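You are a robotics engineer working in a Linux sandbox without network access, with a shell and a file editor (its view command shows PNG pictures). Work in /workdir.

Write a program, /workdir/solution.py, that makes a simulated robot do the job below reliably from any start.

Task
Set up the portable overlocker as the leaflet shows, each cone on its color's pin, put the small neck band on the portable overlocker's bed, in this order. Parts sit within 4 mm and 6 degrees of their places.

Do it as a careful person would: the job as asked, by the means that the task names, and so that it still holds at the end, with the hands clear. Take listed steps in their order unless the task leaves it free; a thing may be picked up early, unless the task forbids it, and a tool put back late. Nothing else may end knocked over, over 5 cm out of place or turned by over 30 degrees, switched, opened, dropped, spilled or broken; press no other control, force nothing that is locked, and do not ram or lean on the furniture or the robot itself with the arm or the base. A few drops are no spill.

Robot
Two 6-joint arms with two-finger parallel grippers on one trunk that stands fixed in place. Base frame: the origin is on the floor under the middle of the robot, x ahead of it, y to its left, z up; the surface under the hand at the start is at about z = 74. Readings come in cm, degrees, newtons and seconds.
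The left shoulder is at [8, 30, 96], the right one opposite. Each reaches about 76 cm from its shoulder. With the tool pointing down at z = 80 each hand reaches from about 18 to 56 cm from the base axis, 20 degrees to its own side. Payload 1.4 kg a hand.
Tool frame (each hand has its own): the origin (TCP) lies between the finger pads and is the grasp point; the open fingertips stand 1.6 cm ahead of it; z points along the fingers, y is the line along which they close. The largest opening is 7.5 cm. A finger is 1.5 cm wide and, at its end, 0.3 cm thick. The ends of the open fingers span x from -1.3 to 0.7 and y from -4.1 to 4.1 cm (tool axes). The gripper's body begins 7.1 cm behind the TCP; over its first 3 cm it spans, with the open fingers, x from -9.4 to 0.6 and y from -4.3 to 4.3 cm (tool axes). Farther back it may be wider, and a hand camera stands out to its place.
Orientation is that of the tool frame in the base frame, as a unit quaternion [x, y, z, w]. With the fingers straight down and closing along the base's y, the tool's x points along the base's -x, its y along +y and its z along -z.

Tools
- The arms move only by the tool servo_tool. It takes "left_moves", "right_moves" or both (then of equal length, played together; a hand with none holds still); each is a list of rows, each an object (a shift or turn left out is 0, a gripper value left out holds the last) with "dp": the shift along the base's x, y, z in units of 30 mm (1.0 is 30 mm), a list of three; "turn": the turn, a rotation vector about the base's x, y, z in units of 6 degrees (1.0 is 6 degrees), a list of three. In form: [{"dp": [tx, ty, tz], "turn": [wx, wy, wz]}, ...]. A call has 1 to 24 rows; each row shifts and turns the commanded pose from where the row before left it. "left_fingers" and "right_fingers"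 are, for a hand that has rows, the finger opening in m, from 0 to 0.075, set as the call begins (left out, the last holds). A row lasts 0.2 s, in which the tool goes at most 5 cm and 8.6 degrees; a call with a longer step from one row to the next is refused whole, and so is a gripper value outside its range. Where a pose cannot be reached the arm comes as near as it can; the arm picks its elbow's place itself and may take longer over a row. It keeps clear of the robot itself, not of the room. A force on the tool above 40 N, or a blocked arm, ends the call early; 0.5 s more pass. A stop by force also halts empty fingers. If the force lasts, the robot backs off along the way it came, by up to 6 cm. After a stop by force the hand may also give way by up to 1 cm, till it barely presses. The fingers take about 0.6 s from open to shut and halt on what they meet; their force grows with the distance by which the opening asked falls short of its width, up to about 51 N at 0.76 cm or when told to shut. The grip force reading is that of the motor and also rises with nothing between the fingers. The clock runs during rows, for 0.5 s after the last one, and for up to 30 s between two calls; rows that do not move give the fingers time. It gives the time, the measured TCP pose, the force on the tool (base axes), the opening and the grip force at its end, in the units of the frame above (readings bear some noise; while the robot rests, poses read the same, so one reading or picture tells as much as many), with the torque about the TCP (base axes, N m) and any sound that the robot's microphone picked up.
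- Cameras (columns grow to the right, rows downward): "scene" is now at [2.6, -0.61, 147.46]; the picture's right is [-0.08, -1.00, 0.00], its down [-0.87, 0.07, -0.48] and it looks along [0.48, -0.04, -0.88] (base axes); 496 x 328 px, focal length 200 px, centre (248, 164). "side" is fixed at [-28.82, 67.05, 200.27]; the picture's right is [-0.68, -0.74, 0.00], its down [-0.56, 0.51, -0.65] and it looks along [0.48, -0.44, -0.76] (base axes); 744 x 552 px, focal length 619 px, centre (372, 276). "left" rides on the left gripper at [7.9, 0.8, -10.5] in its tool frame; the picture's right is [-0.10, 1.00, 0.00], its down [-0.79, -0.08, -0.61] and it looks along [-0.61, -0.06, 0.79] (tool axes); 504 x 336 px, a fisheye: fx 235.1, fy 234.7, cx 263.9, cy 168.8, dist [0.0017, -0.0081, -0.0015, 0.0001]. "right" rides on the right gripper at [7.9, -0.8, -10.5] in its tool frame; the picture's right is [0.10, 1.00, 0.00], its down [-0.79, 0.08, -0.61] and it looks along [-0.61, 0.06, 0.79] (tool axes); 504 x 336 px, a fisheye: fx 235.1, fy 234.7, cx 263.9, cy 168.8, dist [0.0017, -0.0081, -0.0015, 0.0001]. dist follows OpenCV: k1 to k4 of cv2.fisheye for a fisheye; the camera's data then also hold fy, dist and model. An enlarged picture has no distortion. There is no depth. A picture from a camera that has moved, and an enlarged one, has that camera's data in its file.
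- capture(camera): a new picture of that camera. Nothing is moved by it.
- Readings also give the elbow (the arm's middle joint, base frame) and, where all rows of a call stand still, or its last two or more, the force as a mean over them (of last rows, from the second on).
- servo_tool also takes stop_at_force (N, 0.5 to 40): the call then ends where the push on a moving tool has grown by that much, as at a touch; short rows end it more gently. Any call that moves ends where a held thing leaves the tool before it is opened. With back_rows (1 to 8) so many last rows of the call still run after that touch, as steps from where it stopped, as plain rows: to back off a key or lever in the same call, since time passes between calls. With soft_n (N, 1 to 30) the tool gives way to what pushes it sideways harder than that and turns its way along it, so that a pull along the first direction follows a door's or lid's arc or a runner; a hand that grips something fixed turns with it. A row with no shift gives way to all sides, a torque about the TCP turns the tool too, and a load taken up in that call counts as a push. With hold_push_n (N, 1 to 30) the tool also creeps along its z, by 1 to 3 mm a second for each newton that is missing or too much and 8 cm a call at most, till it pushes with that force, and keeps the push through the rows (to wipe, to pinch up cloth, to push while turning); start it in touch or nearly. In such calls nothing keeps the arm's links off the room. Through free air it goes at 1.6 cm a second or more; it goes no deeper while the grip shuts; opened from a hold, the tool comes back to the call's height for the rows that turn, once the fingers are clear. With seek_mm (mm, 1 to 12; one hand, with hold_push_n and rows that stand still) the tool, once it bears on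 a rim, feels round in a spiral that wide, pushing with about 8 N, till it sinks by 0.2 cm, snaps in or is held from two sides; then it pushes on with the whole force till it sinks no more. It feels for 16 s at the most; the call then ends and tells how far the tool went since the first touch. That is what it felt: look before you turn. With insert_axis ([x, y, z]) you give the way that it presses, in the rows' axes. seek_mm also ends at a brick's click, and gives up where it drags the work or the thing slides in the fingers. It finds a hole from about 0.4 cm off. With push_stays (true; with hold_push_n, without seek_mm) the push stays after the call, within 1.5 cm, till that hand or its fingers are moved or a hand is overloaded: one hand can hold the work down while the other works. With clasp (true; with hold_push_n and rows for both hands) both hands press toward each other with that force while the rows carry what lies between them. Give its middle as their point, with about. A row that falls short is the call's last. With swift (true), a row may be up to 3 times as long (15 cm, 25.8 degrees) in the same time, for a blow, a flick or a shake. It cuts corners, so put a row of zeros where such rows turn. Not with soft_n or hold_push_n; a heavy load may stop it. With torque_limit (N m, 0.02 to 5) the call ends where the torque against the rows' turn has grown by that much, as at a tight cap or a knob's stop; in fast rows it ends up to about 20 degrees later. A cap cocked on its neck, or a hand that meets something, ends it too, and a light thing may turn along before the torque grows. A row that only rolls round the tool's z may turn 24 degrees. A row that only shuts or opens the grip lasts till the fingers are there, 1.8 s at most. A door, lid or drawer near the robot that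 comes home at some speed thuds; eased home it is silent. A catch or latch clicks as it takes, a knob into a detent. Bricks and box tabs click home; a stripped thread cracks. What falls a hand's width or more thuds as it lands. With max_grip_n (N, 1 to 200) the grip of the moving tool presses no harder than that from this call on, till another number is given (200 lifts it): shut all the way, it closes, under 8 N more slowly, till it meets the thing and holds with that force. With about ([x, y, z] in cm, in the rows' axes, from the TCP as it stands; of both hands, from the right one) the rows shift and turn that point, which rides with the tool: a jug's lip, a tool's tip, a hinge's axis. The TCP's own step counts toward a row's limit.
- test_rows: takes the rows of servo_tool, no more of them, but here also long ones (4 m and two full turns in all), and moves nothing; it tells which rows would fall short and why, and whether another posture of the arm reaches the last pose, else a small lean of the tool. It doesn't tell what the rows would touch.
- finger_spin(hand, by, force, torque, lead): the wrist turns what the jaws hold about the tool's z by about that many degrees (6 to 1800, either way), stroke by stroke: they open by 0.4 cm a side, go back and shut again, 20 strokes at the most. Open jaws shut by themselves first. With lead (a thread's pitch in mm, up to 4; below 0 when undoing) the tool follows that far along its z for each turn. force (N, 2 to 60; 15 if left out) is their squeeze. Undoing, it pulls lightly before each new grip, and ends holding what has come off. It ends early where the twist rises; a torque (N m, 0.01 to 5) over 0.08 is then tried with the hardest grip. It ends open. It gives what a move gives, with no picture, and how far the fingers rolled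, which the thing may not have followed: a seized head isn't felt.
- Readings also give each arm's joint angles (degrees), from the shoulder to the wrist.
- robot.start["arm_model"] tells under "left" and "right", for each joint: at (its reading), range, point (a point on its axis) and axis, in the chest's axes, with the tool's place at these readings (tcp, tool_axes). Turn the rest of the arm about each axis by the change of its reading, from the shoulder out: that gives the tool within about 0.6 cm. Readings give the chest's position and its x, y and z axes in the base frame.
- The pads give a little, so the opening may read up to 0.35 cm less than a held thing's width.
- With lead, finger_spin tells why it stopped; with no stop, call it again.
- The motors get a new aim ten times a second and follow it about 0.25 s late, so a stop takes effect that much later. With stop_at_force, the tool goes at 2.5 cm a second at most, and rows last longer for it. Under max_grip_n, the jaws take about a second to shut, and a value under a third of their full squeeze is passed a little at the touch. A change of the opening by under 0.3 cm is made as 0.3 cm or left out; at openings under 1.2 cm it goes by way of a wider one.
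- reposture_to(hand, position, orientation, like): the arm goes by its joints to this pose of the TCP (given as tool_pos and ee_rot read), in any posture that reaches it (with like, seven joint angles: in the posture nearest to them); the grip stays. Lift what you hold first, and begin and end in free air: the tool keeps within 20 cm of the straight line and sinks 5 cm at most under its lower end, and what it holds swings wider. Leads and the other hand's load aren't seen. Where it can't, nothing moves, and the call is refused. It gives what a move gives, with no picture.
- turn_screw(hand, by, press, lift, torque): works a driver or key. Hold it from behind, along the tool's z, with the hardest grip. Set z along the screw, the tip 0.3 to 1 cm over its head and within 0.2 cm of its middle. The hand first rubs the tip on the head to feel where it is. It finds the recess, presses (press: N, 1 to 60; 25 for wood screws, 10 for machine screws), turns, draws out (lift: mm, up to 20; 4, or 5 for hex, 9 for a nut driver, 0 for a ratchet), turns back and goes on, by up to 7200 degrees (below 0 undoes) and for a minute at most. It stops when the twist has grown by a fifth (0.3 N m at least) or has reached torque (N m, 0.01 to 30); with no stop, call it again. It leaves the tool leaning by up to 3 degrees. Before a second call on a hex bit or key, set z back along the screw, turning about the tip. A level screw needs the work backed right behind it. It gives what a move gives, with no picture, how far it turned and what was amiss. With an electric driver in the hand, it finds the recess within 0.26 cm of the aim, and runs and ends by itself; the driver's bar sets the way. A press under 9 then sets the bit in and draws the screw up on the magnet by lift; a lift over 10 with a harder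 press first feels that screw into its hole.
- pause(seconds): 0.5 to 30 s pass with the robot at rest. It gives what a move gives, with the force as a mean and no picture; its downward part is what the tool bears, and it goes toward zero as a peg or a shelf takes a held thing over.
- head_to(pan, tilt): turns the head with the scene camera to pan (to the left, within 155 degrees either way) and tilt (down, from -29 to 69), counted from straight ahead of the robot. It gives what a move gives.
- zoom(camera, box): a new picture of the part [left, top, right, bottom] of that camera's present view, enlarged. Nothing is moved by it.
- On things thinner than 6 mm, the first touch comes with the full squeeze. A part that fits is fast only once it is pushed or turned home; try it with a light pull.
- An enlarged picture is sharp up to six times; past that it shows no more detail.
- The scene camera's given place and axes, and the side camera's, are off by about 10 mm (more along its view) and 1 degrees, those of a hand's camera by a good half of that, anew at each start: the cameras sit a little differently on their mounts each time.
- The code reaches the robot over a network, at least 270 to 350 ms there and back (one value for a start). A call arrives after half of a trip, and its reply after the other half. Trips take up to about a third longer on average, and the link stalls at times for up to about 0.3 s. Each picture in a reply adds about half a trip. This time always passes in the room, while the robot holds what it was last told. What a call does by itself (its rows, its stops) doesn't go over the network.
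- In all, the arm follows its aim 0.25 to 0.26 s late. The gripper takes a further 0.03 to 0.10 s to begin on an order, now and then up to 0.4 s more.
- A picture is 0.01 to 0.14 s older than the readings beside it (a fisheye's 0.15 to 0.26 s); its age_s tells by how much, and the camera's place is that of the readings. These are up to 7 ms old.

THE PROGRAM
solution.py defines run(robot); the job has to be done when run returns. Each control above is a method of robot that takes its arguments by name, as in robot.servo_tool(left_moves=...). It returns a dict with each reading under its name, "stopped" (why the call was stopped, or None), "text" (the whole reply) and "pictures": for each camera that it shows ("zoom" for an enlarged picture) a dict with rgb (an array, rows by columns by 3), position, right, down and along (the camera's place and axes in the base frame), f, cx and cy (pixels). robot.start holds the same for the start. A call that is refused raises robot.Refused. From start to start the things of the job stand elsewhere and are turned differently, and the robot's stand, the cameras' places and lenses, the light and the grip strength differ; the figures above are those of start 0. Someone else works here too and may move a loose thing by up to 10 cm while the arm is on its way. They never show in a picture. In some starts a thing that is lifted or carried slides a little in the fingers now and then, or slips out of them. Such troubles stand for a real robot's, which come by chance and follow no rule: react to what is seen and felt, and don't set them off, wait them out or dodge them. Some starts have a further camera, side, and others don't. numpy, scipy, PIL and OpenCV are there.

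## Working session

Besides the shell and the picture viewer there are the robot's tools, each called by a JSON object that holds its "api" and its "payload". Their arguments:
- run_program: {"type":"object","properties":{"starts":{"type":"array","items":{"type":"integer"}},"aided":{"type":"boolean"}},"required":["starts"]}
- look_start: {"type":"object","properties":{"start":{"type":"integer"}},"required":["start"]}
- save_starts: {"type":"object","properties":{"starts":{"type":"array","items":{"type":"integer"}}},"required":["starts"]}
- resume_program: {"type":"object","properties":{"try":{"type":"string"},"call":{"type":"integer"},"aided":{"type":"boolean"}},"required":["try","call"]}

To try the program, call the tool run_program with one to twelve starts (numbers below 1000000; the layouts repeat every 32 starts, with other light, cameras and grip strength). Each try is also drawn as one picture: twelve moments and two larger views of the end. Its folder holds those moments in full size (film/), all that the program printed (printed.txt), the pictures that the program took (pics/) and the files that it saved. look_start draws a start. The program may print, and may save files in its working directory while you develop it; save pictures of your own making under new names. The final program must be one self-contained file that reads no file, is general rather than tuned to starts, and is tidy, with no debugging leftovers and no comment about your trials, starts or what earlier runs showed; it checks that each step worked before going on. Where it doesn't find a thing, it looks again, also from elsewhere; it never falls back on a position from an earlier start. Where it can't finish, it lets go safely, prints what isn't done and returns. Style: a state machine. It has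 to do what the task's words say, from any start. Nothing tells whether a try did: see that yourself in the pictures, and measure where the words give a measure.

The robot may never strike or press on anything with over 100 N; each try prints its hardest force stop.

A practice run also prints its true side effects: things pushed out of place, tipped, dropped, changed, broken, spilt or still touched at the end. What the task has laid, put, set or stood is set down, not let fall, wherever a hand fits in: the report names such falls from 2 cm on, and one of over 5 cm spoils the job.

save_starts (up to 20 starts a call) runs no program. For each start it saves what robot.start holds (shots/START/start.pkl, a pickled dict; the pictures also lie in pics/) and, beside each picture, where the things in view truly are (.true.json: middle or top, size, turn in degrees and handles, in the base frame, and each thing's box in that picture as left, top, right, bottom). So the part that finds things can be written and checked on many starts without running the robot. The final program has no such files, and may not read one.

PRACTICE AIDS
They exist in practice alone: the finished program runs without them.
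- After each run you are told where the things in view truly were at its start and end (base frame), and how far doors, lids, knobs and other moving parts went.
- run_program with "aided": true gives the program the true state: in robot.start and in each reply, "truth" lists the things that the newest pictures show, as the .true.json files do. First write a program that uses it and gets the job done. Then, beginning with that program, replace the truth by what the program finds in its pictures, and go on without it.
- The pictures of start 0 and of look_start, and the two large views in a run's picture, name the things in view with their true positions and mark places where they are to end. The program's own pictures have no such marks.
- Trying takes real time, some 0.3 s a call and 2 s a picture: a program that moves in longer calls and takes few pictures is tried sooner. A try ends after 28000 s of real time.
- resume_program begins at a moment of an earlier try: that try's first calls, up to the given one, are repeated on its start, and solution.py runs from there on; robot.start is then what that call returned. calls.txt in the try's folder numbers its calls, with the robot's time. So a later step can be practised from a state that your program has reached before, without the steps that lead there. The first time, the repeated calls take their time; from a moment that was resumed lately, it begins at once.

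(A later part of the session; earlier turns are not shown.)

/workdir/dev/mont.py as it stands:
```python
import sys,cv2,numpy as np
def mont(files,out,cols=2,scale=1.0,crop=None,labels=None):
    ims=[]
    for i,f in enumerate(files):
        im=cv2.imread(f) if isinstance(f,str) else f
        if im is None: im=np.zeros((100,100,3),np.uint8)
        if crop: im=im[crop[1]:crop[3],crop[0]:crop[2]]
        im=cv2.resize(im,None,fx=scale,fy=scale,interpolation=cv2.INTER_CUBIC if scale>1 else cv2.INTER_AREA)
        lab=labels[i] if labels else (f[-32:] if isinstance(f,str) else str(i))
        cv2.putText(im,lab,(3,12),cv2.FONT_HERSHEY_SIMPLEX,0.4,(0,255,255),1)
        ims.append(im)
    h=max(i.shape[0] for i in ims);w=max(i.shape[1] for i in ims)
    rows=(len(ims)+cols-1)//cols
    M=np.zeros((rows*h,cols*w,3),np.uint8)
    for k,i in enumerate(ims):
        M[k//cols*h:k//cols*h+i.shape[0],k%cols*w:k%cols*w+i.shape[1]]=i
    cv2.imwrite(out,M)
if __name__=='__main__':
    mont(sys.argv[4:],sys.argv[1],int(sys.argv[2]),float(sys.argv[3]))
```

{"api": "run_program", "payload": {"starts": [17,18,19,20,21,22,23,24,25,26], "aided": true}}

```text
start 17: the program ran to its end; ended at 640 s after 322 calls; force stops 0; side effects: none; picture: runs/033_start17/film.png
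truly, at the start (base frame, cm): cone holder middle [27.5, 32.8, 76.5], turned 90.0 degrees; thread cone middle [51.5, 24.0, 80.4], turned 90.0 degrees; cone holder middle [27.5, 24.2, 76.5], turned 90.0 degrees; thread cone middle [44.2, 32.7, 80.4], turned 92.0 degrees; cone holder middle [34.5, 32.8, 76.5], turned 90.0 degrees; thread cone middle [61.6, 25.5, 79.6], turned 144.0 degrees; cone holder middle [34.5, 24.2, 76.5], turned 90.0 degrees; thread cone middle [42.5, 24.0, 80.4], turned 90.0 degrees; thread tree middle [51.7, -40.2, 89.0], turned -9.0 degrees; bed extension middle [54.1, -25.5, 78.4], turned -99.0 degrees; trim catcher middle [52.8, -33.6, 76.8], turned -9.0 degrees; small neck band middle [31.5, -29.3, 74.2], its own corners [[28.0, -37.2, 74.1], [34.6, -37.3, 74.1], [34.9, -37.2, 74.2], [28.3, -37.2, 74.3]], 55% lying open; portable overlocker's bed top [31.7, -3.3, 83.5], turned 0.0 degrees; cone board middle [40.0, 28.5, 75.1], turned -90.0 degrees; fittings board middle [52.9, -32.6, 76.0], turned -99.0 degrees; grey cardigan middle [54.5, 50.9, 76.8], its own corners (two of the hem, then the upper outer ends) [[55.3, 58.3, 74.3], [61.5, 43.0, 74.3], [54.4, 45.4, 74.5], [48.8, 51.1, 74.2]], the middle of its top edge [60.3, 53.6, 74.2], 16% lying open
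truly, at the end (base frame, cm): cone holder middle [27.5, 32.8, 76.5], turned 90.0 degrees; thread cone middle [51.5, 24.0, 80.4], turned 90.0 degrees; cone holder middle [27.5, 24.2, 76.5], turned 90.0 degrees; thread cone middle [44.2, 32.7, 80.4], turned 92.0 degrees; cone holder middle [34.5, 32.8, 76.5], turned 90.0 degrees; thread cone middle [61.6, 25.5, 79.6], turned 144.0 degrees; cone holder middle [34.5, 24.2, 76.5], turned 90.0 degrees; thread cone middle [42.5, 24.0, 80.4], turned 90.0 degrees; thread tree middle [51.7, -40.2, 89.0], turned -9.0 degrees; bed extension middle [29.6, -3.3, 79.8], turned 0.0 degrees; trim catcher middle [36.7, -47.6, 76.0], turned -1.0 degrees; small neck band middle [31.5, -29.3, 74.2], its own corners [[28.0, -37.2, 74.1], [34.6, -37.3, 74.1], [34.9, -37.2, 74.2], [28.3, -37.2, 74.3]], 55% lying open; portable overlocker's bed top [31.7, -3.3, 83.5], turned 0.0 degrees
setback: the trim catcher did not get over its place
setback: the right arm did not arrive
setback: the trim catcher meets something on its way down
setback: the trim catcher meets something on its way down
setback: the trim catcher meets something on its way down
setback: the trim catcher meets something on its way down
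setback: the trim catcher meets something on its way down
not done: trim catcher, cone holder, cone holder, cone holder, cone holder, blue cone, green cone, red cone, yellow cone, thread tree, neck band
real 1942s, cpu 197s, 322 calls

start 18: the simulator could not run this start; take another

start 19: the program ran to its end; ended at 1420 s after 688 calls; force stops 0; side effects: none; picture: runs/033_start19/film.png
truly, at the start (base frame, cm): cone holder middle [27.5, 32.8, 76.5], turned 90.0 degrees; thread cone middle [50.6, 29.4, 80.4], turned 51.0 degrees; cone holder middle [27.5, 24.2, 76.5], turned 90.0 degrees; thread cone middle [42.5, 33.0, 80.4], turned 90.0 degrees; cone holder middle [26.0, 40.5, 75.7], turned -25.0 degrees; thread cone middle [60.5, 26.9, 79.6], turned 59.0 degrees; cone holder middle [34.5, 24.2, 76.5], turned 90.0 degrees; thread cone middle [42.5, 24.0, 80.4], turned 90.0 degrees; thread tree middle [54.1, -40.5, 89.0], turned 5.0 degrees; bed extension middle [52.9, -25.6, 78.4], turned -85.0 degrees; trim catcher middle [53.5, -33.8, 76.8], turned 5.0 degrees; small neck band middle [31.5, -29.3, 74.2], its own corners [[28.0, -37.2, 74.1], [34.6, -37.3, 74.1], [34.9, -37.2, 74.2], [28.3, -37.2, 74.3]], 55% lying open; portable overlocker's bed top [31.7, -3.3, 83.5], turned 0.0 degrees; cone board middle [40.0, 28.5, 75.1], turned -90.0 degrees; fittings board middle [53.4, -32.8, 76.0], turned -85.0 degrees; grey cardigan middle [54.5, 50.9, 76.8], its own corners (two of the hem, then the upper outer ends) [[55.3, 58.3, 74.3], [61.5, 43.0, 74.3], [54.4, 45.4, 74.5], [48.8, 51.1, 74.2]], the middle of its top edge [60.3, 53.6, 74.2], 16% lying open
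truly, at the end (base frame, cm): cone holder middle [37.5, 13.6, 79.2], turned 30.0 degrees; thread cone middle [30.6, 13.8, 83.5], turned 21.0 degrees; cone holder middle [48.0, 13.7, 79.2], turned 124.0 degrees; thread cone middle [37.7, 13.6, 83.5], turned 50.0 degrees; cone holder middle [30.6, 13.7, 79.2], turned -104.0 degrees; thread cone middle [48.1, 13.6, 83.5], turned 40.0 degrees; cone holder middle [55.0, 13.7, 79.2], turned 82.0 degrees; thread cone middle [55.2, 13.6, 83.5], turned 81.0 degrees; thread tree middle [42.7, 13.7, 91.7], turned 0.0 degrees; bed extension middle [29.5, -3.2, 79.8], turned 0.0 degrees; trim catcher middle [52.4, -16.0, 77.2], turned 0.0 degrees; small neck band middle [31.9, -3.6, 84.0], its own corners [[28.2, -11.1, 83.6], [34.9, -11.3, 83.6], [34.4, -11.6, 83.7], [27.8, -11.0, 83.8]], 53% lying open; portable overlocker's bed top [31.7, -3.3, 83.5], turned 0.0 degrees
all done
real 2430s, cpu 250s, 688 calls

start 20: the program ran to its end; ended at 1235 s after 634 calls; force stops 0; side effects: none; picture: runs/033_start20/film.png
truly, at the start (base frame, cm): cone holder middle [27.5, 32.8, 76.5], turned 90.0 degrees; thread cone middle [51.5, 24.0, 80.4], turned 90.0 degrees; cone holder middle [27.5, 24.2, 76.5], turned 90.0 degrees; thread cone middle [42.5, 33.0, 80.4], turned 90.0 degrees; cone holder middle [37.4, 41.3, 75.7], turned -141.0 degrees; thread cone middle [59.9, 24.5, 79.6], turned 159.0 degrees; cone holder middle [34.5, 24.2, 76.5], turned 90.0 degrees; thread cone middle [42.5, 24.0, 80.4], turned 90.0 degrees; thread tree middle [51.0, -39.9, 89.0], turned -3.0 degrees; bed extension middle [51.8, -24.9, 78.4], turned -93.0 degrees; trim catcher middle [51.4, -33.1, 76.8], turned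 -3.0 degrees; small neck band middle [31.5, -29.3, 74.2], its own corners [[28.0, -37.2, 74.1], [34.6, -37.3, 74.1], [34.9, -37.2, 74.2], [28.3, -37.2, 74.3]], 55% lying open; portable overlocker's bed top [31.7, -3.3, 83.5], turned 0.0 degrees; cone board middle [40.0, 28.5, 75.1], turned -90.0 degrees; fittings board middle [51.4, -32.1, 76.0], turned -93.0 degrees; grey cardigan middle [54.5, 50.9, 76.8], its own corners (two of the hem, then the upper outer ends) [[55.3, 58.3, 74.3], [61.5, 43.0, 74.3], [54.4, 45.4, 74.5], [48.8, 51.1, 74.2]], the middle of its top edge [60.3, 53.6, 74.2], 16% lying open
truly, at the end (base frame, cm): cone holder middle [37.5, 13.6, 79.2], turned 39.0 degrees; thread cone middle [30.6, 13.6, 83.5], turned 64.0 degrees; cone holder middle [30.5, 13.6, 79.2], turned 99.0 degrees; thread cone middle [37.6, 13.5, 83.5], turned 64.0 degrees; cone holder middle [55.0, 13.7, 79.2], turned -172.0 degrees; thread cone middle [48.1, 13.6, 83.5], turned 138.0 degrees; cone holder middle [47.9, 13.6, 79.2], turned 79.0 degrees; thread cone middle [54.9, 13.7, 83.5], turned 89.0 degrees; thread tree middle [42.7, 13.7, 91.7], turned 0.0 degrees; bed extension middle [29.5, -3.3, 79.8], turned 0.0 degrees; trim catcher middle [52.4, -16.0, 77.2], turned -180.0 degrees; small neck band middle [32.8, -3.3, 83.9], its own corners [[29.0, -10.6, 83.6], [35.5, -11.2, 83.6], [36.8, -10.7, 83.7], [30.2, -11.3, 83.7]], 56% lying open; portable overlocker's bed top [31.7, -3.3, 83.5], turned 0.0 degrees
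setback: the bed extension did not come up
all done
real 2381s, cpu 253s, 634 calls

start 21: the program did not end by itself; ended at 194 s after 124 calls; force stops 0; side effects: none; picture: runs/033_start21/film.png
truly, at the start (base frame, cm): cone holder middle [32.5, 27.8, 76.5], turned 90.0 degrees; thread cone middle [57.8, 28.8, 80.4], turned 53.0 degrees; cone holder middle [32.5, 19.2, 76.5], turned 90.0 degrees; thread cone middle [47.5, 28.0, 80.4], turned 90.0 degrees; cone holder middle [37.5, 36.0, 75.7], turned -122.0 degrees; thread cone middle [64.9, 19.2, 79.6], turned 60.0 degrees; cone holder middle [39.5, 19.2, 76.5], turned 90.0 degrees; thread cone middle [47.5, 19.0, 80.4], turned 90.0 degrees; thread tree middle [55.1, -45.7, 89.0], turned -3.0 degrees; bed extension middle [59.8, -31.2, 78.4], turned 94.0 degrees; trim catcher middle [55.5, -39.0, 76.8], turned -3.0 degrees; small neck band middle [36.5, -34.3, 74.2], its own corners [[33.0, -42.2, 74.1], [39.6, -42.3, 74.1], [39.9, -42.2, 74.2], [33.3, -42.2, 74.3]], 55% lying open; portable overlocker's bed top [36.7, -8.3, 83.5], turned 0.0 degrees; cone board middle [45.0, 23.5, 75.1], turned -90.0 degrees; fittings board middle [55.5, -38.0, 76.0], turned -93.0 degrees; grey cardigan middle [59.5, 45.9, 76.8], its own corners (two of the hem, then the upper outer ends) [[60.3, 53.3, 74.3], [66.5, 38.0, 74.3], [59.4, 40.4, 74.5], [53.8, 46.1, 74.2]], the middle of its top edge [65.3, 48.6, 74.2], 16% lying open
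truly, at the end (base frame, cm): cone holder middle [32.5, 27.8, 76.5], turned 90.0 degrees; thread cone middle [57.8, 28.8, 80.4], turned 53.0 degrees; cone holder middle [32.5, 19.2, 76.5], turned 90.0 degrees; thread cone middle [47.5, 28.0, 80.4], turned 90.0 degrees; cone holder middle [37.5, 36.0, 75.7], turned -122.0 degrees; thread cone middle [64.9, 19.2, 79.6], turned 60.0 degrees; cone holder middle [39.5, 19.2, 76.5], turned 90.0 degrees; thread cone middle [47.5, 19.0, 80.4], turned 90.0 degrees; thread tree middle [55.1, -45.7, 89.0], turned -3.0 degrees; bed extension middle [34.7, -8.3, 79.8], turned 180.0 degrees; trim catcher middle [55.5, -39.0, 76.8], turned -3.0 degrees; small neck band middle [36.5, -34.3, 74.2], its own corners [[33.0, -42.2, 74.1], [39.6, -42.3, 74.1], [39.9, -42.2, 74.2], [33.3, -42.2, 74.3]], 55% lying open; portable overlocker's bed top [36.7, -8.3, 83.5], turned 0.0 degrees

start 22: the program did not end by itself; ended at 211 s after 118 calls; force stops 0; side effects: none; picture: runs/033_start22/film.png
truly, at the start (base frame, cm): cone holder middle [22.5, 57.8, 76.5], turned 90.0 degrees; thread cone middle [46.5, 49.0, 80.4], turned 90.0 degrees; cone holder middle [22.5, 49.2, 76.5], turned 90.0 degrees; thread cone middle [37.9, 60.7, 80.4], turned -158.0 degrees; cone holder middle [25.3, 66.8, 75.7], turned 100.0 degrees; thread cone middle [49.2, 57.5, 80.4], turned -125.0 degrees; cone holder middle [29.5, 49.2, 76.5], turned 90.0 degrees; thread cone middle [37.5, 49.0, 80.4], turned 90.0 degrees; thread tree middle [45.4, -16.9, 89.0], turned -1.0 degrees; bed extension middle [45.8, -1.9, 78.4], turned -91.0 degrees; trim catcher middle [45.6, -10.1, 76.8], turned -1.0 degrees; small neck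 band middle [26.5, -4.3, 74.2], its own corners [[23.0, -12.2, 74.1], [29.6, -12.3, 74.1], [29.9, -12.2, 74.2], [23.3, -12.2, 74.3]], 55% lying open; portable overlocker's bed top [26.7, 21.7, 83.5], turned 0.0 degrees; orange shorts middle [47.5, -29.5, 78.2], its own corners (two of the hem, then the upper outer ends) [[42.7, -26.7, 74.1], [46.1, -35.1, 74.1], [51.3, -31.9, 74.4], [51.2, -27.0, 74.1]], the middle of its top edge [54.9, -27.5, 74.2], 19% lying open; cone board middle [35.0, 53.5, 75.1], turned -90.0 degrees; fittings board middle [45.6, -9.1, 76.0], turned -91.0 degrees
truly, at the end (base frame, cm): cone holder middle [22.5, 57.8, 76.5], turned 90.0 degrees; thread cone middle [46.5, 49.0, 80.4], turned 90.0 degrees; cone holder middle [22.5, 49.2, 76.5], turned 90.0 degrees; thread cone middle [37.9, 60.7, 80.4], turned -158.0 degrees; cone holder middle [25.3, 66.8, 75.7], turned 100.0 degrees; thread cone middle [49.2, 57.5, 80.4], turned -125.0 degrees; cone holder middle [29.5, 49.2, 76.5], turned 90.0 degrees; thread cone middle [37.5, 49.0, 80.4], turned 90.0 degrees; thread tree middle [45.4, -16.9, 89.0], turned -1.0 degrees; bed extension middle [45.7, -1.9, 78.4], turned -92.0 degrees; trim catcher middle [45.6, -10.1, 76.8], turned -1.0 degrees; small neck band middle [26.5, -4.3, 74.2], its own corners [[23.0, -12.2, 74.1], [29.6, -12.3, 74.1], [29.9, -12.2, 74.2], [23.3, -12.2, 74.3]], 55% lying open; portable overlocker's bed top [26.7, 21.7, 83.5], turned 0.0 degrees
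setback: the right arm did not arrive

start 23: the program ran to its end; ended at 1165 s after 554 calls; force stops 0; side effects: none; picture: runs/033_start23/film.png
truly, at the start (base frame, cm): cone holder middle [32.5, 27.8, 76.5], turned 90.0 degrees; thread cone middle [59.3, 18.4, 80.4], turned 103.0 degrees; cone holder middle [32.5, 19.2, 76.5], turned 90.0 degrees; thread cone middle [47.5, 28.0, 80.4], turned 90.0 degrees; cone holder middle [39.6, 32.2, 76.3], turned -43.0 degrees; thread cone middle [56.5, 28.0, 80.4], turned 90.0 degrees; cone holder middle [39.5, 19.2, 76.5], turned 90.0 degrees; thread cone middle [49.2, 18.5, 80.4], turned 13.0 degrees; thread tree middle [55.9, -45.6, 89.0], turned -2.0 degrees; bed extension middle [56.5, -30.6, 78.4], turned -92.0 degrees; trim catcher middle [56.2, -38.8, 76.8], turned -2.0 degrees; small neck band middle [36.5, -34.3, 74.2], its own corners [[33.0, -42.2, 74.1], [39.6, -42.3, 74.1], [39.9, -42.2, 74.2], [33.3, -42.2, 74.3]], 55% lying open; portable overlocker's bed top [36.7, -8.3, 83.5], turned 0.0 degrees; cone board middle [45.0, 23.5, 75.1], turned -90.0 degrees; grey cardigan middle [59.5, 45.9, 76.8], its own corners (two of the hem, then the upper outer ends) [[60.3, 53.3, 74.3], [66.5, 38.0, 74.3], [59.4, 40.4, 74.5], [53.8, 46.1, 74.2]], the middle of its top edge [65.3, 48.6, 74.2], 16% lying open; orange shorts middle [57.5, -59.5, 78.2], its own corners (two of the hem, then the upper outer ends) [[52.7, -56.7, 74.1], [56.1, -65.1, 74.1], [61.3, -61.9, 74.4], [61.2, -57.0, 74.1]], the middle of its top edge [64.9, -57.5, 74.2], 19% lying open
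truly, at the end (base frame, cm): cone holder middle [42.6, 8.7, 79.2], turned 80.0 degrees; thread cone middle [35.8, 8.7, 83.5], turned 86.0 degrees; cone holder middle [35.6, 8.7, 79.2], turned 89.0 degrees; thread cone middle [42.5, 8.7, 83.5], turned 64.0 degrees; cone holder middle [60.0, 8.7, 79.2], turned -122.0 degrees; thread cone middle [53.1, 8.6, 83.5], turned 79.0 degrees; cone holder middle [53.0, 8.7, 79.2], turned 90.0 degrees; thread cone middle [60.1, 8.6, 83.5], turned 2.0 degrees; thread tree middle [47.7, 8.2, 91.7], turned 0.0 degrees; bed extension middle [34.5, -8.3, 79.8], turned 0.0 degrees; trim catcher middle [57.3, -20.9, 77.2], turned 0.0 degrees; small neck band middle [38.2, -7.9, 83.9], its own corners [[42.4, -0.6, 83.6], [35.8, 0.1, 83.6], [35.4, -0.1, 83.6], [41.9, -0.4, 83.7]], 55% lying open; portable overlocker's bed top [36.7, -8.3, 83.5], turned 0.0 degrees
all done
real 2302s, cpu 257s, 554 calls

start 24: the program ran to its end; ended at 1248 s after 632 calls; force stops 0; side effects: none; picture: runs/033_start24/film.png
truly, at the start (base frame, cm): cone holder middle [27.5, 32.8, 76.5], turned 90.0 degrees; thread cone middle [51.5, 24.0, 80.4], turned 90.0 degrees; cone holder middle [27.5, 24.2, 76.5], turned 90.0 degrees; thread cone middle [42.5, 33.0, 80.4], turned 90.0 degrees; cone holder middle [34.5, 32.8, 76.5], turned 90.0 degrees; thread cone middle [55.1, 34.7, 80.4], turned -145.0 degrees; cone holder middle [34.5, 24.2, 76.5], turned 90.0 degrees; thread cone middle [42.5, 24.0, 80.4], turned 90.0 degrees; thread tree middle [51.6, -39.5, 89.0], turned 4.0 degrees; bed extension middle [50.5, -24.6, 78.4], turned -86.0 degrees; trim catcher middle [56.8, -31.8, 76.8], turned -161.0 degrees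; small neck band middle [31.5, -29.3, 74.2], its own corners [[28.0, -37.2, 74.1], [34.6, -37.3, 74.1], [34.9, -37.2, 74.2], [28.3, -37.2, 74.3]], 55% lying open; portable overlocker's bed top [31.7, -3.3, 83.5], turned 0.0 degrees; cone board middle [40.0, 28.5, 75.1], turned -90.0 degrees; fittings board middle [51.0, -31.8, 76.0], turned -86.0 degrees; grey cardigan middle [54.5, 50.9, 76.8], its own corners (two of the hem, then the upper outer ends) [[55.3, 58.3, 74.3], [61.5, 43.0, 74.3], [54.4, 45.4, 74.5], [48.8, 51.1, 74.2]], the middle of its top edge [60.3, 53.6, 74.2], 16% lying open
truly, at the end (base frame, cm): cone holder middle [30.6, 13.7, 79.2], turned 46.0 degrees; thread cone middle [30.7, 13.6, 83.5], turned 60.0 degrees; cone holder middle [37.6, 13.7, 79.2], turned 90.0 degrees; thread cone middle [37.6, 13.6, 83.5], turned 55.0 degrees; cone holder middle [48.0, 13.7, 79.2], turned 60.0 degrees; thread cone middle [48.0, 13.6, 83.5], turned -168.0 degrees; cone holder middle [55.0, 13.7, 79.2], turned 81.0 degrees; thread cone middle [55.0, 13.6, 83.5], turned 81.0 degrees; thread tree middle [43.3, 13.4, 91.7], turned 0.0 degrees; bed extension middle [29.5, -3.2, 79.8], turned 0.0 degrees; trim catcher middle [52.4, -15.9, 77.2], turned -180.0 degrees; small neck band middle [32.5, -3.2, 84.0], its own corners [[34.9, 4.8, 83.6], [28.4, 4.1, 83.6], [28.5, 4.1, 83.8], [35.0, 4.9, 83.7]], 54% lying open; portable overlocker's bed top [31.7, -3.3, 83.5], turned 0.0 degrees
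all done
real 2339s, cpu 249s, 632 calls

start 25: the program ran to its end; ended at 1353 s after 650 calls; force stops 0; side effects: none; picture: runs/033_start25/film.png
truly, at the start (base frame, cm): cone holder middle [32.5, 27.8, 76.5], turned 90.0 degrees; thread cone middle [69.5, 19.0, 76.3], turned 89.0 degrees; cone holder middle [32.5, 19.2, 76.5], turned 90.0 degrees; thread cone middle [47.5, 28.0, 80.4], turned 90.0 degrees; cone holder middle [42.7, 36.8, 75.7], turned -168.0 degrees; thread cone middle [59.4, 29.0, 80.4], turned 63.0 degrees; cone holder middle [39.5, 19.2, 76.5], turned 90.0 degrees; thread cone middle [47.5, 19.0, 80.4], turned 90.0 degrees; thread tree middle [55.2, -45.0, 89.0], turned -4.0 degrees; bed extension middle [56.2, -30.0, 78.4], turned -94.0 degrees; trim catcher middle [55.6, -38.2, 76.8], turned -4.0 degrees; small neck band middle [36.5, -34.3, 74.2], its own corners [[33.0, -42.2, 74.1], [39.6, -42.3, 74.1], [39.9, -42.2, 74.2], [33.3, -42.2, 74.3]], 55% lying open; portable overlocker's bed top [36.7, -8.3, 83.5], turned 0.0 degrees; cone board middle [45.0, 23.5, 75.1], turned -90.0 degrees; grey cardigan middle [59.5, 45.9, 76.8], its own corners (two of the hem, then the upper outer ends) [[60.3, 53.3, 74.3], [66.5, 38.0, 74.3], [59.4, 40.4, 74.5], [53.8, 46.1, 74.2]], the middle of its top edge [65.3, 48.6, 74.2], 16% lying open; orange shorts middle [57.5, -59.5, 78.2], its own corners (two of the hem, then the upper outer ends) [[52.7, -56.7, 74.1], [56.1, -65.1, 74.1], [61.3, -61.9, 74.4], [61.2, -57.0, 74.1]], the middle of its top edge [64.9, -57.5, 74.2], 19% lying open
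truly, at the end (base frame, cm): cone holder middle [42.5, 8.6, 79.2], turned 70.0 degrees; thread cone middle [35.3, 8.7, 83.5], turned 12.0 degrees; cone holder middle [35.4, 8.7, 79.2], turned 86.0 degrees; thread cone middle [42.6, 8.7, 83.5], turned 65.0 degrees; cone holder middle [59.9, 8.7, 79.2], turned 160.0 degrees; thread cone middle [53.1, 8.7, 83.5], turned 57.0 degrees; cone holder middle [53.0, 8.7, 79.2], turned 80.0 degrees; thread cone middle [59.7, 8.5, 83.5], turned 88.0 degrees; thread tree middle [47.7, 8.7, 91.7], turned 0.0 degrees; bed extension middle [34.6, -8.4, 79.8], turned 0.0 degrees; trim catcher middle [57.4, -21.1, 77.2], turned 0.0 degrees; small neck band middle [36.8, -8.0, 84.3], its own corners [[38.6, -0.3, 83.6], [34.5, -1.3, 83.6], [31.9, -1.4, 84.5], [37.9, 0.2, 84.1]], 50% lying open; portable overlocker's bed top [36.7, -8.3, 83.5], turned 0.0 degrees
setback: the green cone did not come up
all done
real 2417s, cpu 257s, 650 calls

start 26: the simulator could not run this start; take another
```

```bash
cd /workdir; uptime; free -m | head -2; ls runs | tail -12 | tr '\n' ' '; dev/sm 033; for s in 21 22; do echo "-- $s"; tail -6 runs/033_start$s/log.txt | sed 's/  */ /g' | cut -c1-420; tail -3 runs/033_start$s/calls.txt; cat runs/033_start$s/printed.txt | tail -5; done
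```

```text
 22:33:30 up  5:56,  0 users,  load average: 0.01, 0.78, 5.88
               total        used        free      shared  buff/cache   available
Mem:            3984         363        3620          13         245        3621
032_start4 032_start5 033_start17 033_start18 033_start19 033_start20 033_start21 033_start22 033_start23 033_start24 033_start25 033_start26 ## 033_start17 not done: trim catcher, cone holder, cone holder, cone holder, cone holder, blue cone, green cone, red cone, yellow cone, thread tree, neck band real 
[290] !! SETBACK the trim catcher did not get over its place
[291] !! SETBACK the right arm did not arrive
[297] !! SETBACK the trim catcher meets something on its way down
[302] !! SETBACK the trim catcher meets something on its way down
[307] !! SETBACK the trim catcher meets something on its way down
[312] !! SETBACK the trim catcher meets something on its way down
[317] !! SETBACK the trim catcher meets something on its way down
## 033_start18 setback: the bed extension is not in its place 
[151] !! SETBACK the bed extension is not in its place
## 033_start19 all done real 2430s, cpu 250s, 688 calls 
[122] == PLAN trim catcher 2.0 right w0.25 [ 53.53 -32.53 74.46] 0.3(t10 h5) 0.3(t10 h-30) via [ 29.28 -48.21 74. ] 150/0 
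[560] == PLAN thread tree 2.7 right w1.4 [ 53.94 -39.35 74.79] 0.2(t40 h4) 0.9(t40 h0) via [ 34. -20. 82.8] 0/0 air 
## 033_start20 all done real 2381s, cpu 253s, 634 calls 
[73] STOPPED stopped in row 4 (right hand): the held thing left the tool
[74] !! SETBACK the bed extension did not come up
## 033_start21 
## 033_start22 setback: the right arm did not arrive 
[110] STOPPED stopped in row 1 (right hand): the held thing left the tool
[110] MISS joints [38.27 37.83 84.45 33.68 17.33 36.1 ] path [[38, 38, 85, 34, 17, 36], [46, 34, 80, 39, 18, 37], [43, 25, 82, 46,
[110] !! SETBACK the right arm did not arrive
## 033_start23 all done real 2302s, cpu 257s, 554 calls 
[103] == PLAN trim catcher 2.1 right w0.25 [ 55.29 -38.53 73.78] 0.2(t21 h-4) 0.2(t20 h-30) via [ 41.75 -58.12 74. ] 150/0 
[106] == PLAN trim catcher 2.1 right w0.25 [ 54.57 -38.33 74.96] 0.2(t20 h-6) 0.2(t20 h-30) via [ 41.75 -58.12 74. ] 150/0 
## 033_start24 all done real 2339s, cpu 249s, 632 calls 
[134] == PLAN trim catcher 2.1 right w0.25 [ 57.54 -30.37 74.61] 0.3(t30 h19) 0.3(t30 h-30) via [ 35.29 -43.77 74. ] 150/0 
[495] == PLAN thread tree 2.8 right w1.4 [ 52.35 -38.45 74.62] 0.2(t40 h4) 0.8(t40 h30) via [ 34. -20. 82.8] 30/0 air 
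## 033_start25 all done real 2417s, cpu 257s, 650 calls 
[127] == PLAN trim catcher 2.0 right w0.25 [ 56.79 -38.33 73.93] 0.3(t21 h-6) 0.3(t20 h-30) via [ 41.29 -53.96 74. ] 150/0 
[376] STOPPED stopped in row 4 (left hand): the held thing left the tool
[377] !! SETBACK the green cone did not come up
[460] == PLAN yellow cone 5.3 left w5.3 [63.96 19.73 77.48] 0.2(t34 h-4) 0.3(t36 h-17) via [30.41 43.85 76.98] 60/96 
## 033_start26 
-- 21
[93|156|120] refit bed extension q0.69 at [-13.08 -16.78 5.37] t1.0 y89.6 d0.24/2.0 err [-0.04 0.03 0.02] true tilt 1 yaw 180.0
[102|164|126] refit bed extension q0.70 at [-13.06 -16.96 4.86] t0.1 y90.2 d0.03/0.3 err [-0.06 -0.05 0.01] true tilt 2 yaw -180.0
[107|177|132] lower F3 from [-0.04 -0.03 1.65] h 1.55 [-0.02 -0.03] [ 1. -0. 4.]
[109|180|134] == CHECK bed extension
[116|186|138] refit bed extension q0.93 at [-12.96 -16.99 2.16] t0.8 y89.8 d0.22/0.6 err [-0.01 -0.01 0.01] true tilt 0 yaw 180.0
[124|191|145] survey M [47.05 8.51 74. ] 0.0 lost [] heaps 3
122 193.2 s zoom
123 193.7 s zoom
124 194.1 s zoom
-- 22
[109|198|1017] refit bed extension q0.92 at [ 8.05 -40.82 0.93] t0.6 y-2.7 d2.72/0.5 err [ 0.03 -0.19 0.18] true tilt 0 yaw -92.0
[109|198|1017] == CARRY bed extension
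[110|201|1019] STOPPED stopped in row 1 (right hand): the held thing left the tool; the commanded pose is now the measured one
[110|201|1019] MISS joints [38.27 37.83 84.45 33.68 17.33 36.1 ] path [[38, 38, 85, 34, 17, 36], [46, 34, 80, 39, 18, 37], [43, 25, 82, 46, 13, 26], [41, 5, 85, 63, 3, 0], [41, 5, 85, 64, 3, -1], [69, 25, 59, 73, -26, -50], [69, 28, 60, 69, -23, -43], [68, 51, 50, 50, -12, -19]] | stopped in row 1 (right hand): the held thing left the tool; the commanded pose is now the measured one
[110|201|1019] !! SETBACK the right arm did not arrive
[110|201|1019] == RECOVER bed extension
116 209.6 s zoom
117 210.3 s zoom
118 211.1 s zoom
setback: the right arm did not arrive
```

```bash
cd /workdir && dev/lg 033_start17 mount learn | awk -F'[][|]' '$2>95 && $2<260' | head -60
```

```text
[100|174|135] refit bed extension q0.86 at [-13.02 -16.77 4.22] t2.2 y-90.5 d0.14/0.7 err [-0.03 -0. -0.03] T 2 yaw 0.0
[108|181|142] refit bed extension q0.85 at [-13.02 -16.82 4.71] t0.8 y-90.3 d0.07/0.5 err [-0.03 0.03 -0.04] T 1 yaw 0.0
[112|191|147] lower F3 from [0.04 -0.02 1.81] h 0.37 [0. -0.01] [0. 0. 3.]
[121|240|1011] refit bed extension q0.86 at [-13.16 -16.92 2.03] t1.1 y-90.1 d0.87/1.2 err [-0.06 0.01 -0.12] T 0 yaw 0.0
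[129|247|1023] survey M [41.24 14.02 74. ] -0.4 lost [] heaps 3
[129|247|1027] == PLAN trim catcher 2.6 right w0.25 [51.32 -33.56 74.26] 0.7(t30 h-99) 1.1(t30 h90) final 
[137|274|1037] refit trim catcher q0.67 at [9.84 -47.51 1.06] t1.1 y170.3 d0.97/0.9 err [-0.26 -0.17 0.26] T 0 yaw -9.0
[144|284|1350] refit trim catcher q0.53 at [9.84 -47.64 1.07] t1.3 y170.3 d0.14/0.3 err [-0.26 -0.3 0.27] T 0 yaw -9.0
[146|318|1360] grip 0.23 of 0.25
[153|327|1367] refit trim catcher q0.56 at [9.9 -47.65 3.78] t1.6 y170.4 d0.08/0.7 err [-0.23 -0.3 0.38] T 0 yaw -9.0
[161|345|1380] refit trim catcher q0.60 at [9.66 -29.86 4.45] t0.8 y-0.8 d0.17/0.7 err [0.06 -0.14 0.15] T 0 yaw 180.0
[168|353|1387] refit trim catcher q0.75 at [9.52 -29.63 4.35] t0.3 y-0.8 d0.30/0.5 err [-0.09 0.08 0.15] T 0 yaw 180.0
[178|364|1396] refit trim catcher q0.75 at [9.61 -29.56 3.44] t0.4 y-0.2 d0.14/0.3 err [-0.07 0.13 0.14] T 0 yaw -180.0
[183|412|1798] lower F3 from [-0.08 0.04 1.23] h 0.97 [0.17 0.11] [-7. -1. 4.]
[191|422|1805] refit trim catcher q0.76 at [9.84 -29.68 3.48] t0.5 y-0.8 d0.04/0.3 err [-0.08 0.12 0.18] T 0 yaw 180.0
[199|431|1812] refit trim catcher q0.76 at [9.94 -29.73 3.72] t0.3 y-0.5 d0.08/0.1 err [-0.07 0.07 0.12] T 0 yaw 180.0
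[204|442|1817] lower F3 from [-0.05 -0.01 1.55] h 1.48 [-0.07 0.04] [5. 1. 8.]
[212|450|1825] refit trim catcher q0.21 at [9.65 -29.73 3.67] t0.3 y-0.2 d0.00/0.0 err [-0.15 0.16 1.07] T 14 yaw -180.0
[212|450|1826] refit trim catcher q0.54 at [9.38 -30.17 3.4 ] t14.8 y-0.0 d0.58/15.1 err [-0.44 0.24 0.73] T 14 yaw -180.0
[220|462|1833] refit trim catcher q0.54 at [9.77 -29.7 3.21] t2.8 y-0.5 d0.40/3.8 err [-0.35 0.3 0.9 ] T 1 yaw 180.0
[228|471|1840] refit trim catcher q0.53 at [9.97 -29.78 3.7 ] t2.7 y-0.1 d0.13/1.8 err [-0.45 0.43 0.8 ] T 2 yaw 180.0
[236|480|1846] refit trim catcher q0.55 at [9.79 -29.79 3.52] t0.3 y-0.2 d0.09/0.3 err [-0.41 0.4 0.92] T 5 yaw 180.0
[240|490|1851] lower F3 from [0.14 0.22 1.68] h 1.76 [0.16 0.21] [2. -0. 6.]
[248|498|1858] refit trim catcher q0.53 at [9.72 -29.82 3.58] t1.8 y-0.6 d0.35/3.1 err [-0.49 0.42 1.08] T 3 yaw 179.0
[256|507|1864] refit trim catcher q0.53 at [9.64 -29.79 3.62] t1.0 y-0.3 d0.15/1.3 err [-0.55 0.48 1.12] T 4 yaw 180.0
```

```bash
cd /workdir && dmesg 2>/dev/null | grep -i -E "oom|killed" | tail -5; sed -n 192,212p runs/033_start17/calls.txt | awk '{printf "%s:%s:%s ",$1,$2,$4}'; echo; for d in runs/03[23]*; do echo -n "$(basename $d):$(grep -c pause $d/calls.txt) "; done; echo; dev/lg 033_start17 mount learn | awk -F'[][|]' '$2>256' | cut -c1-150 | head -24; dev/lg 033_start18 mount learn | tail -12; cd runs/033_start17; python ../../dev/mont.py ../../tmp/m.jpg 3 0.5 o0199_catcher0.jpg o0199_catcher1.jpg o0212_catcher0.jpg o0212_catcher1.jpg o0236_catcher0.jpg o0236_catcher1.jpg
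```

```text
192:423.9:servo_tool 193:424.4:capture 194:426.1:pause 195:426.6:capture 196:428.4:pause 197:428.9:capture 198:430.6:pause 199:431.3:zoom 200:432.9:servo_tool 201:434.1:servo_tool 202:435.6:servo_tool 203:436.8:servo_tool 204:441.8:servo_tool 205:443.2:servo_tool 206:443.8:capture 207:445.5:pause 208:446.0:capture 209:447.7:pause 210:448.2:capture 211:450.0:pause 212:451.1:zoom 
032_start1:169 032_start10:72 032_start12:13 032_start14:65 032_start15:22 032_start16:99 032_start4:127 032_start5:111 033_start17:82 033_start18: 033_start19:98 033_start20:68 033_start21:26 033_start22:31 033_start23:39 033_start24:86 033_start25:61 033_start26: 
[260|518|1870] lower F3 from [-0.07 0.27 1.88] h 2.04 [-0. 0.21] [-8. -0. 4.]
[268|526|1877] refit trim catcher q0.54 at [9.56 -29.75 3.78] t2.0 y-0.4 d0.33/3.7 err [-0.66 0.58 1.27] T 4 yaw 179.0
[276|535|1884] refit trim catcher q0.52 at [9.54 -29.6 3.81] t1.3 y-0.4 d0.11/1.1 err [-0.64 0.55 1.31] T 5 yaw 180.0
[281|547|1891] lower F3 from [0.03 0.49 1.81] h 2.19 [0.11 0.21] [-8. -2. 5.]
[289|555|1899] refit trim catcher q0.53 at [9.59 -29.7 3.92] t2.4 y0.2 d0.51/4.4 err [-0.74 0.52 1.52] T 3 yaw -180.0
[290|558|1900] !! SETBACK the trim catcher did not get over its place
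[290|558|1900] == RECOVER trim catcher
[291|564|1904] MISS joints [-7.88 -23.09 66.38 69.87 -10.24 -1.8 ] path [[10, 72, 27, 71, -27, -83], [8, 67, 29, 71, -28, -80], [0, -20
[291|564|1904] !! SETBACK the right arm did not arrive
[291|564|1904] == RECOVER trim catcher
[291|564|1904] == PUT_AWAY trim catcher
[297|581|1912] lower F3 from [0.14 -0.04 2.12] h 2.10 [0.21 -0.28] [-1. 1. 6.]
[297|581|1912] !! SETBACK the trim catcher meets something on its way down
[297|581|1912] == RECOVER trim catcher
[298|582|1913] == PUT_AWAY trim catcher
[302|592|1918] lower F3 from [0.09 -0.06 2.09] h 2.08 [0.14 -0.22] [-2. 1. 5.]
[302|592|1918] !! SETBACK the trim catcher meets something on its way down
[302|592|1918] == RECOVER trim catcher
[303|593|1919] == PUT_AWAY trim catcher
[307|602|1924] lower F3 from [0.01 -0.01 2.07] h 2.09 [0.06 -0.18] [-2. 1. 7.]
[307|602|1924] !! SETBACK the trim catcher meets something on its way down
[307|602|1924] == RECOVER trim catcher
[308|604|1925] == PUT_AWAY trim catcher
[312|613|1929] lower F3 from [0.09 0.13 2.07] h 2.06 [0.12 0.03] [0. -0. 5.]
[94|163|995] refit bed extension q0.86 at [11.56 -38.73 0.99] t0.2 y-1.2 d0.19/0.4 err [0.27 -0.33 0.24] T 0 yaw -91.0
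[96|168|997] grip 5.42 of 5.5
[98|169|999] refit bed extension q0.91 at [11.24 -38.73 3.42] t0.5 y-1.3 d0.04/0.2 err [0.27 -0.42 0.27] T 1 yaw -91.0
[106|188|1013] refit bed extension q0.93 at [-13.12 -17.04 5.42] t0.3 y89.6 d0.07/0.2 err [-0.11 0.35 -0.13] T 1 yaw 0.0
[113|195|1021] refit bed extension q0.56 at [-12.88 -16.97 5.45] t1.9 y89.6 d0.25/2.2 err [-0. 0.42 -0.01] T 0 yaw 0.0
[122|235|1347] refit bed extension q0.51 at [-13.08 -16.93 4.68] t0.3 y89.7 d0.13/0.5 err [-0.1 0.47 -0.07] T 3 yaw 0.0
[126|277|1354] lower F3 from [-0.04 -0.02 1.77] h 1.45 [-0.05 0.02] [-1. 0. 4.]
[135|289|1362] refit bed extension q0.20 at [-13.12 -17.05 2.25] t0.3 y89.3 d0.00/0.0 err [8.7 0.96 3.2 ] T 90 yaw 179.0
[143|300|1369] refit bed extension q0.14 at [-13.12 -17.05 2.25] t0.3 y89.3 d0.00/0.0 err [8.7 0.96 3.2 ] T 90 yaw 179.0
[151|310|1376] refit bed extension q0.39 at [-13.52 -16.83 2.59] t5.3 y89.6 d0.57/5.0 err [8.61 1.16 3.52] T 90 yaw 179.0
[151|310|1376] !! SETBACK the bed extension is not in its place
[151|310|1376] == RECOVER bed extensiongrep: runs/033_start18/calls.txt: No such file or directory
grep: runs/033_start26/calls.txt: No such file or directory
```

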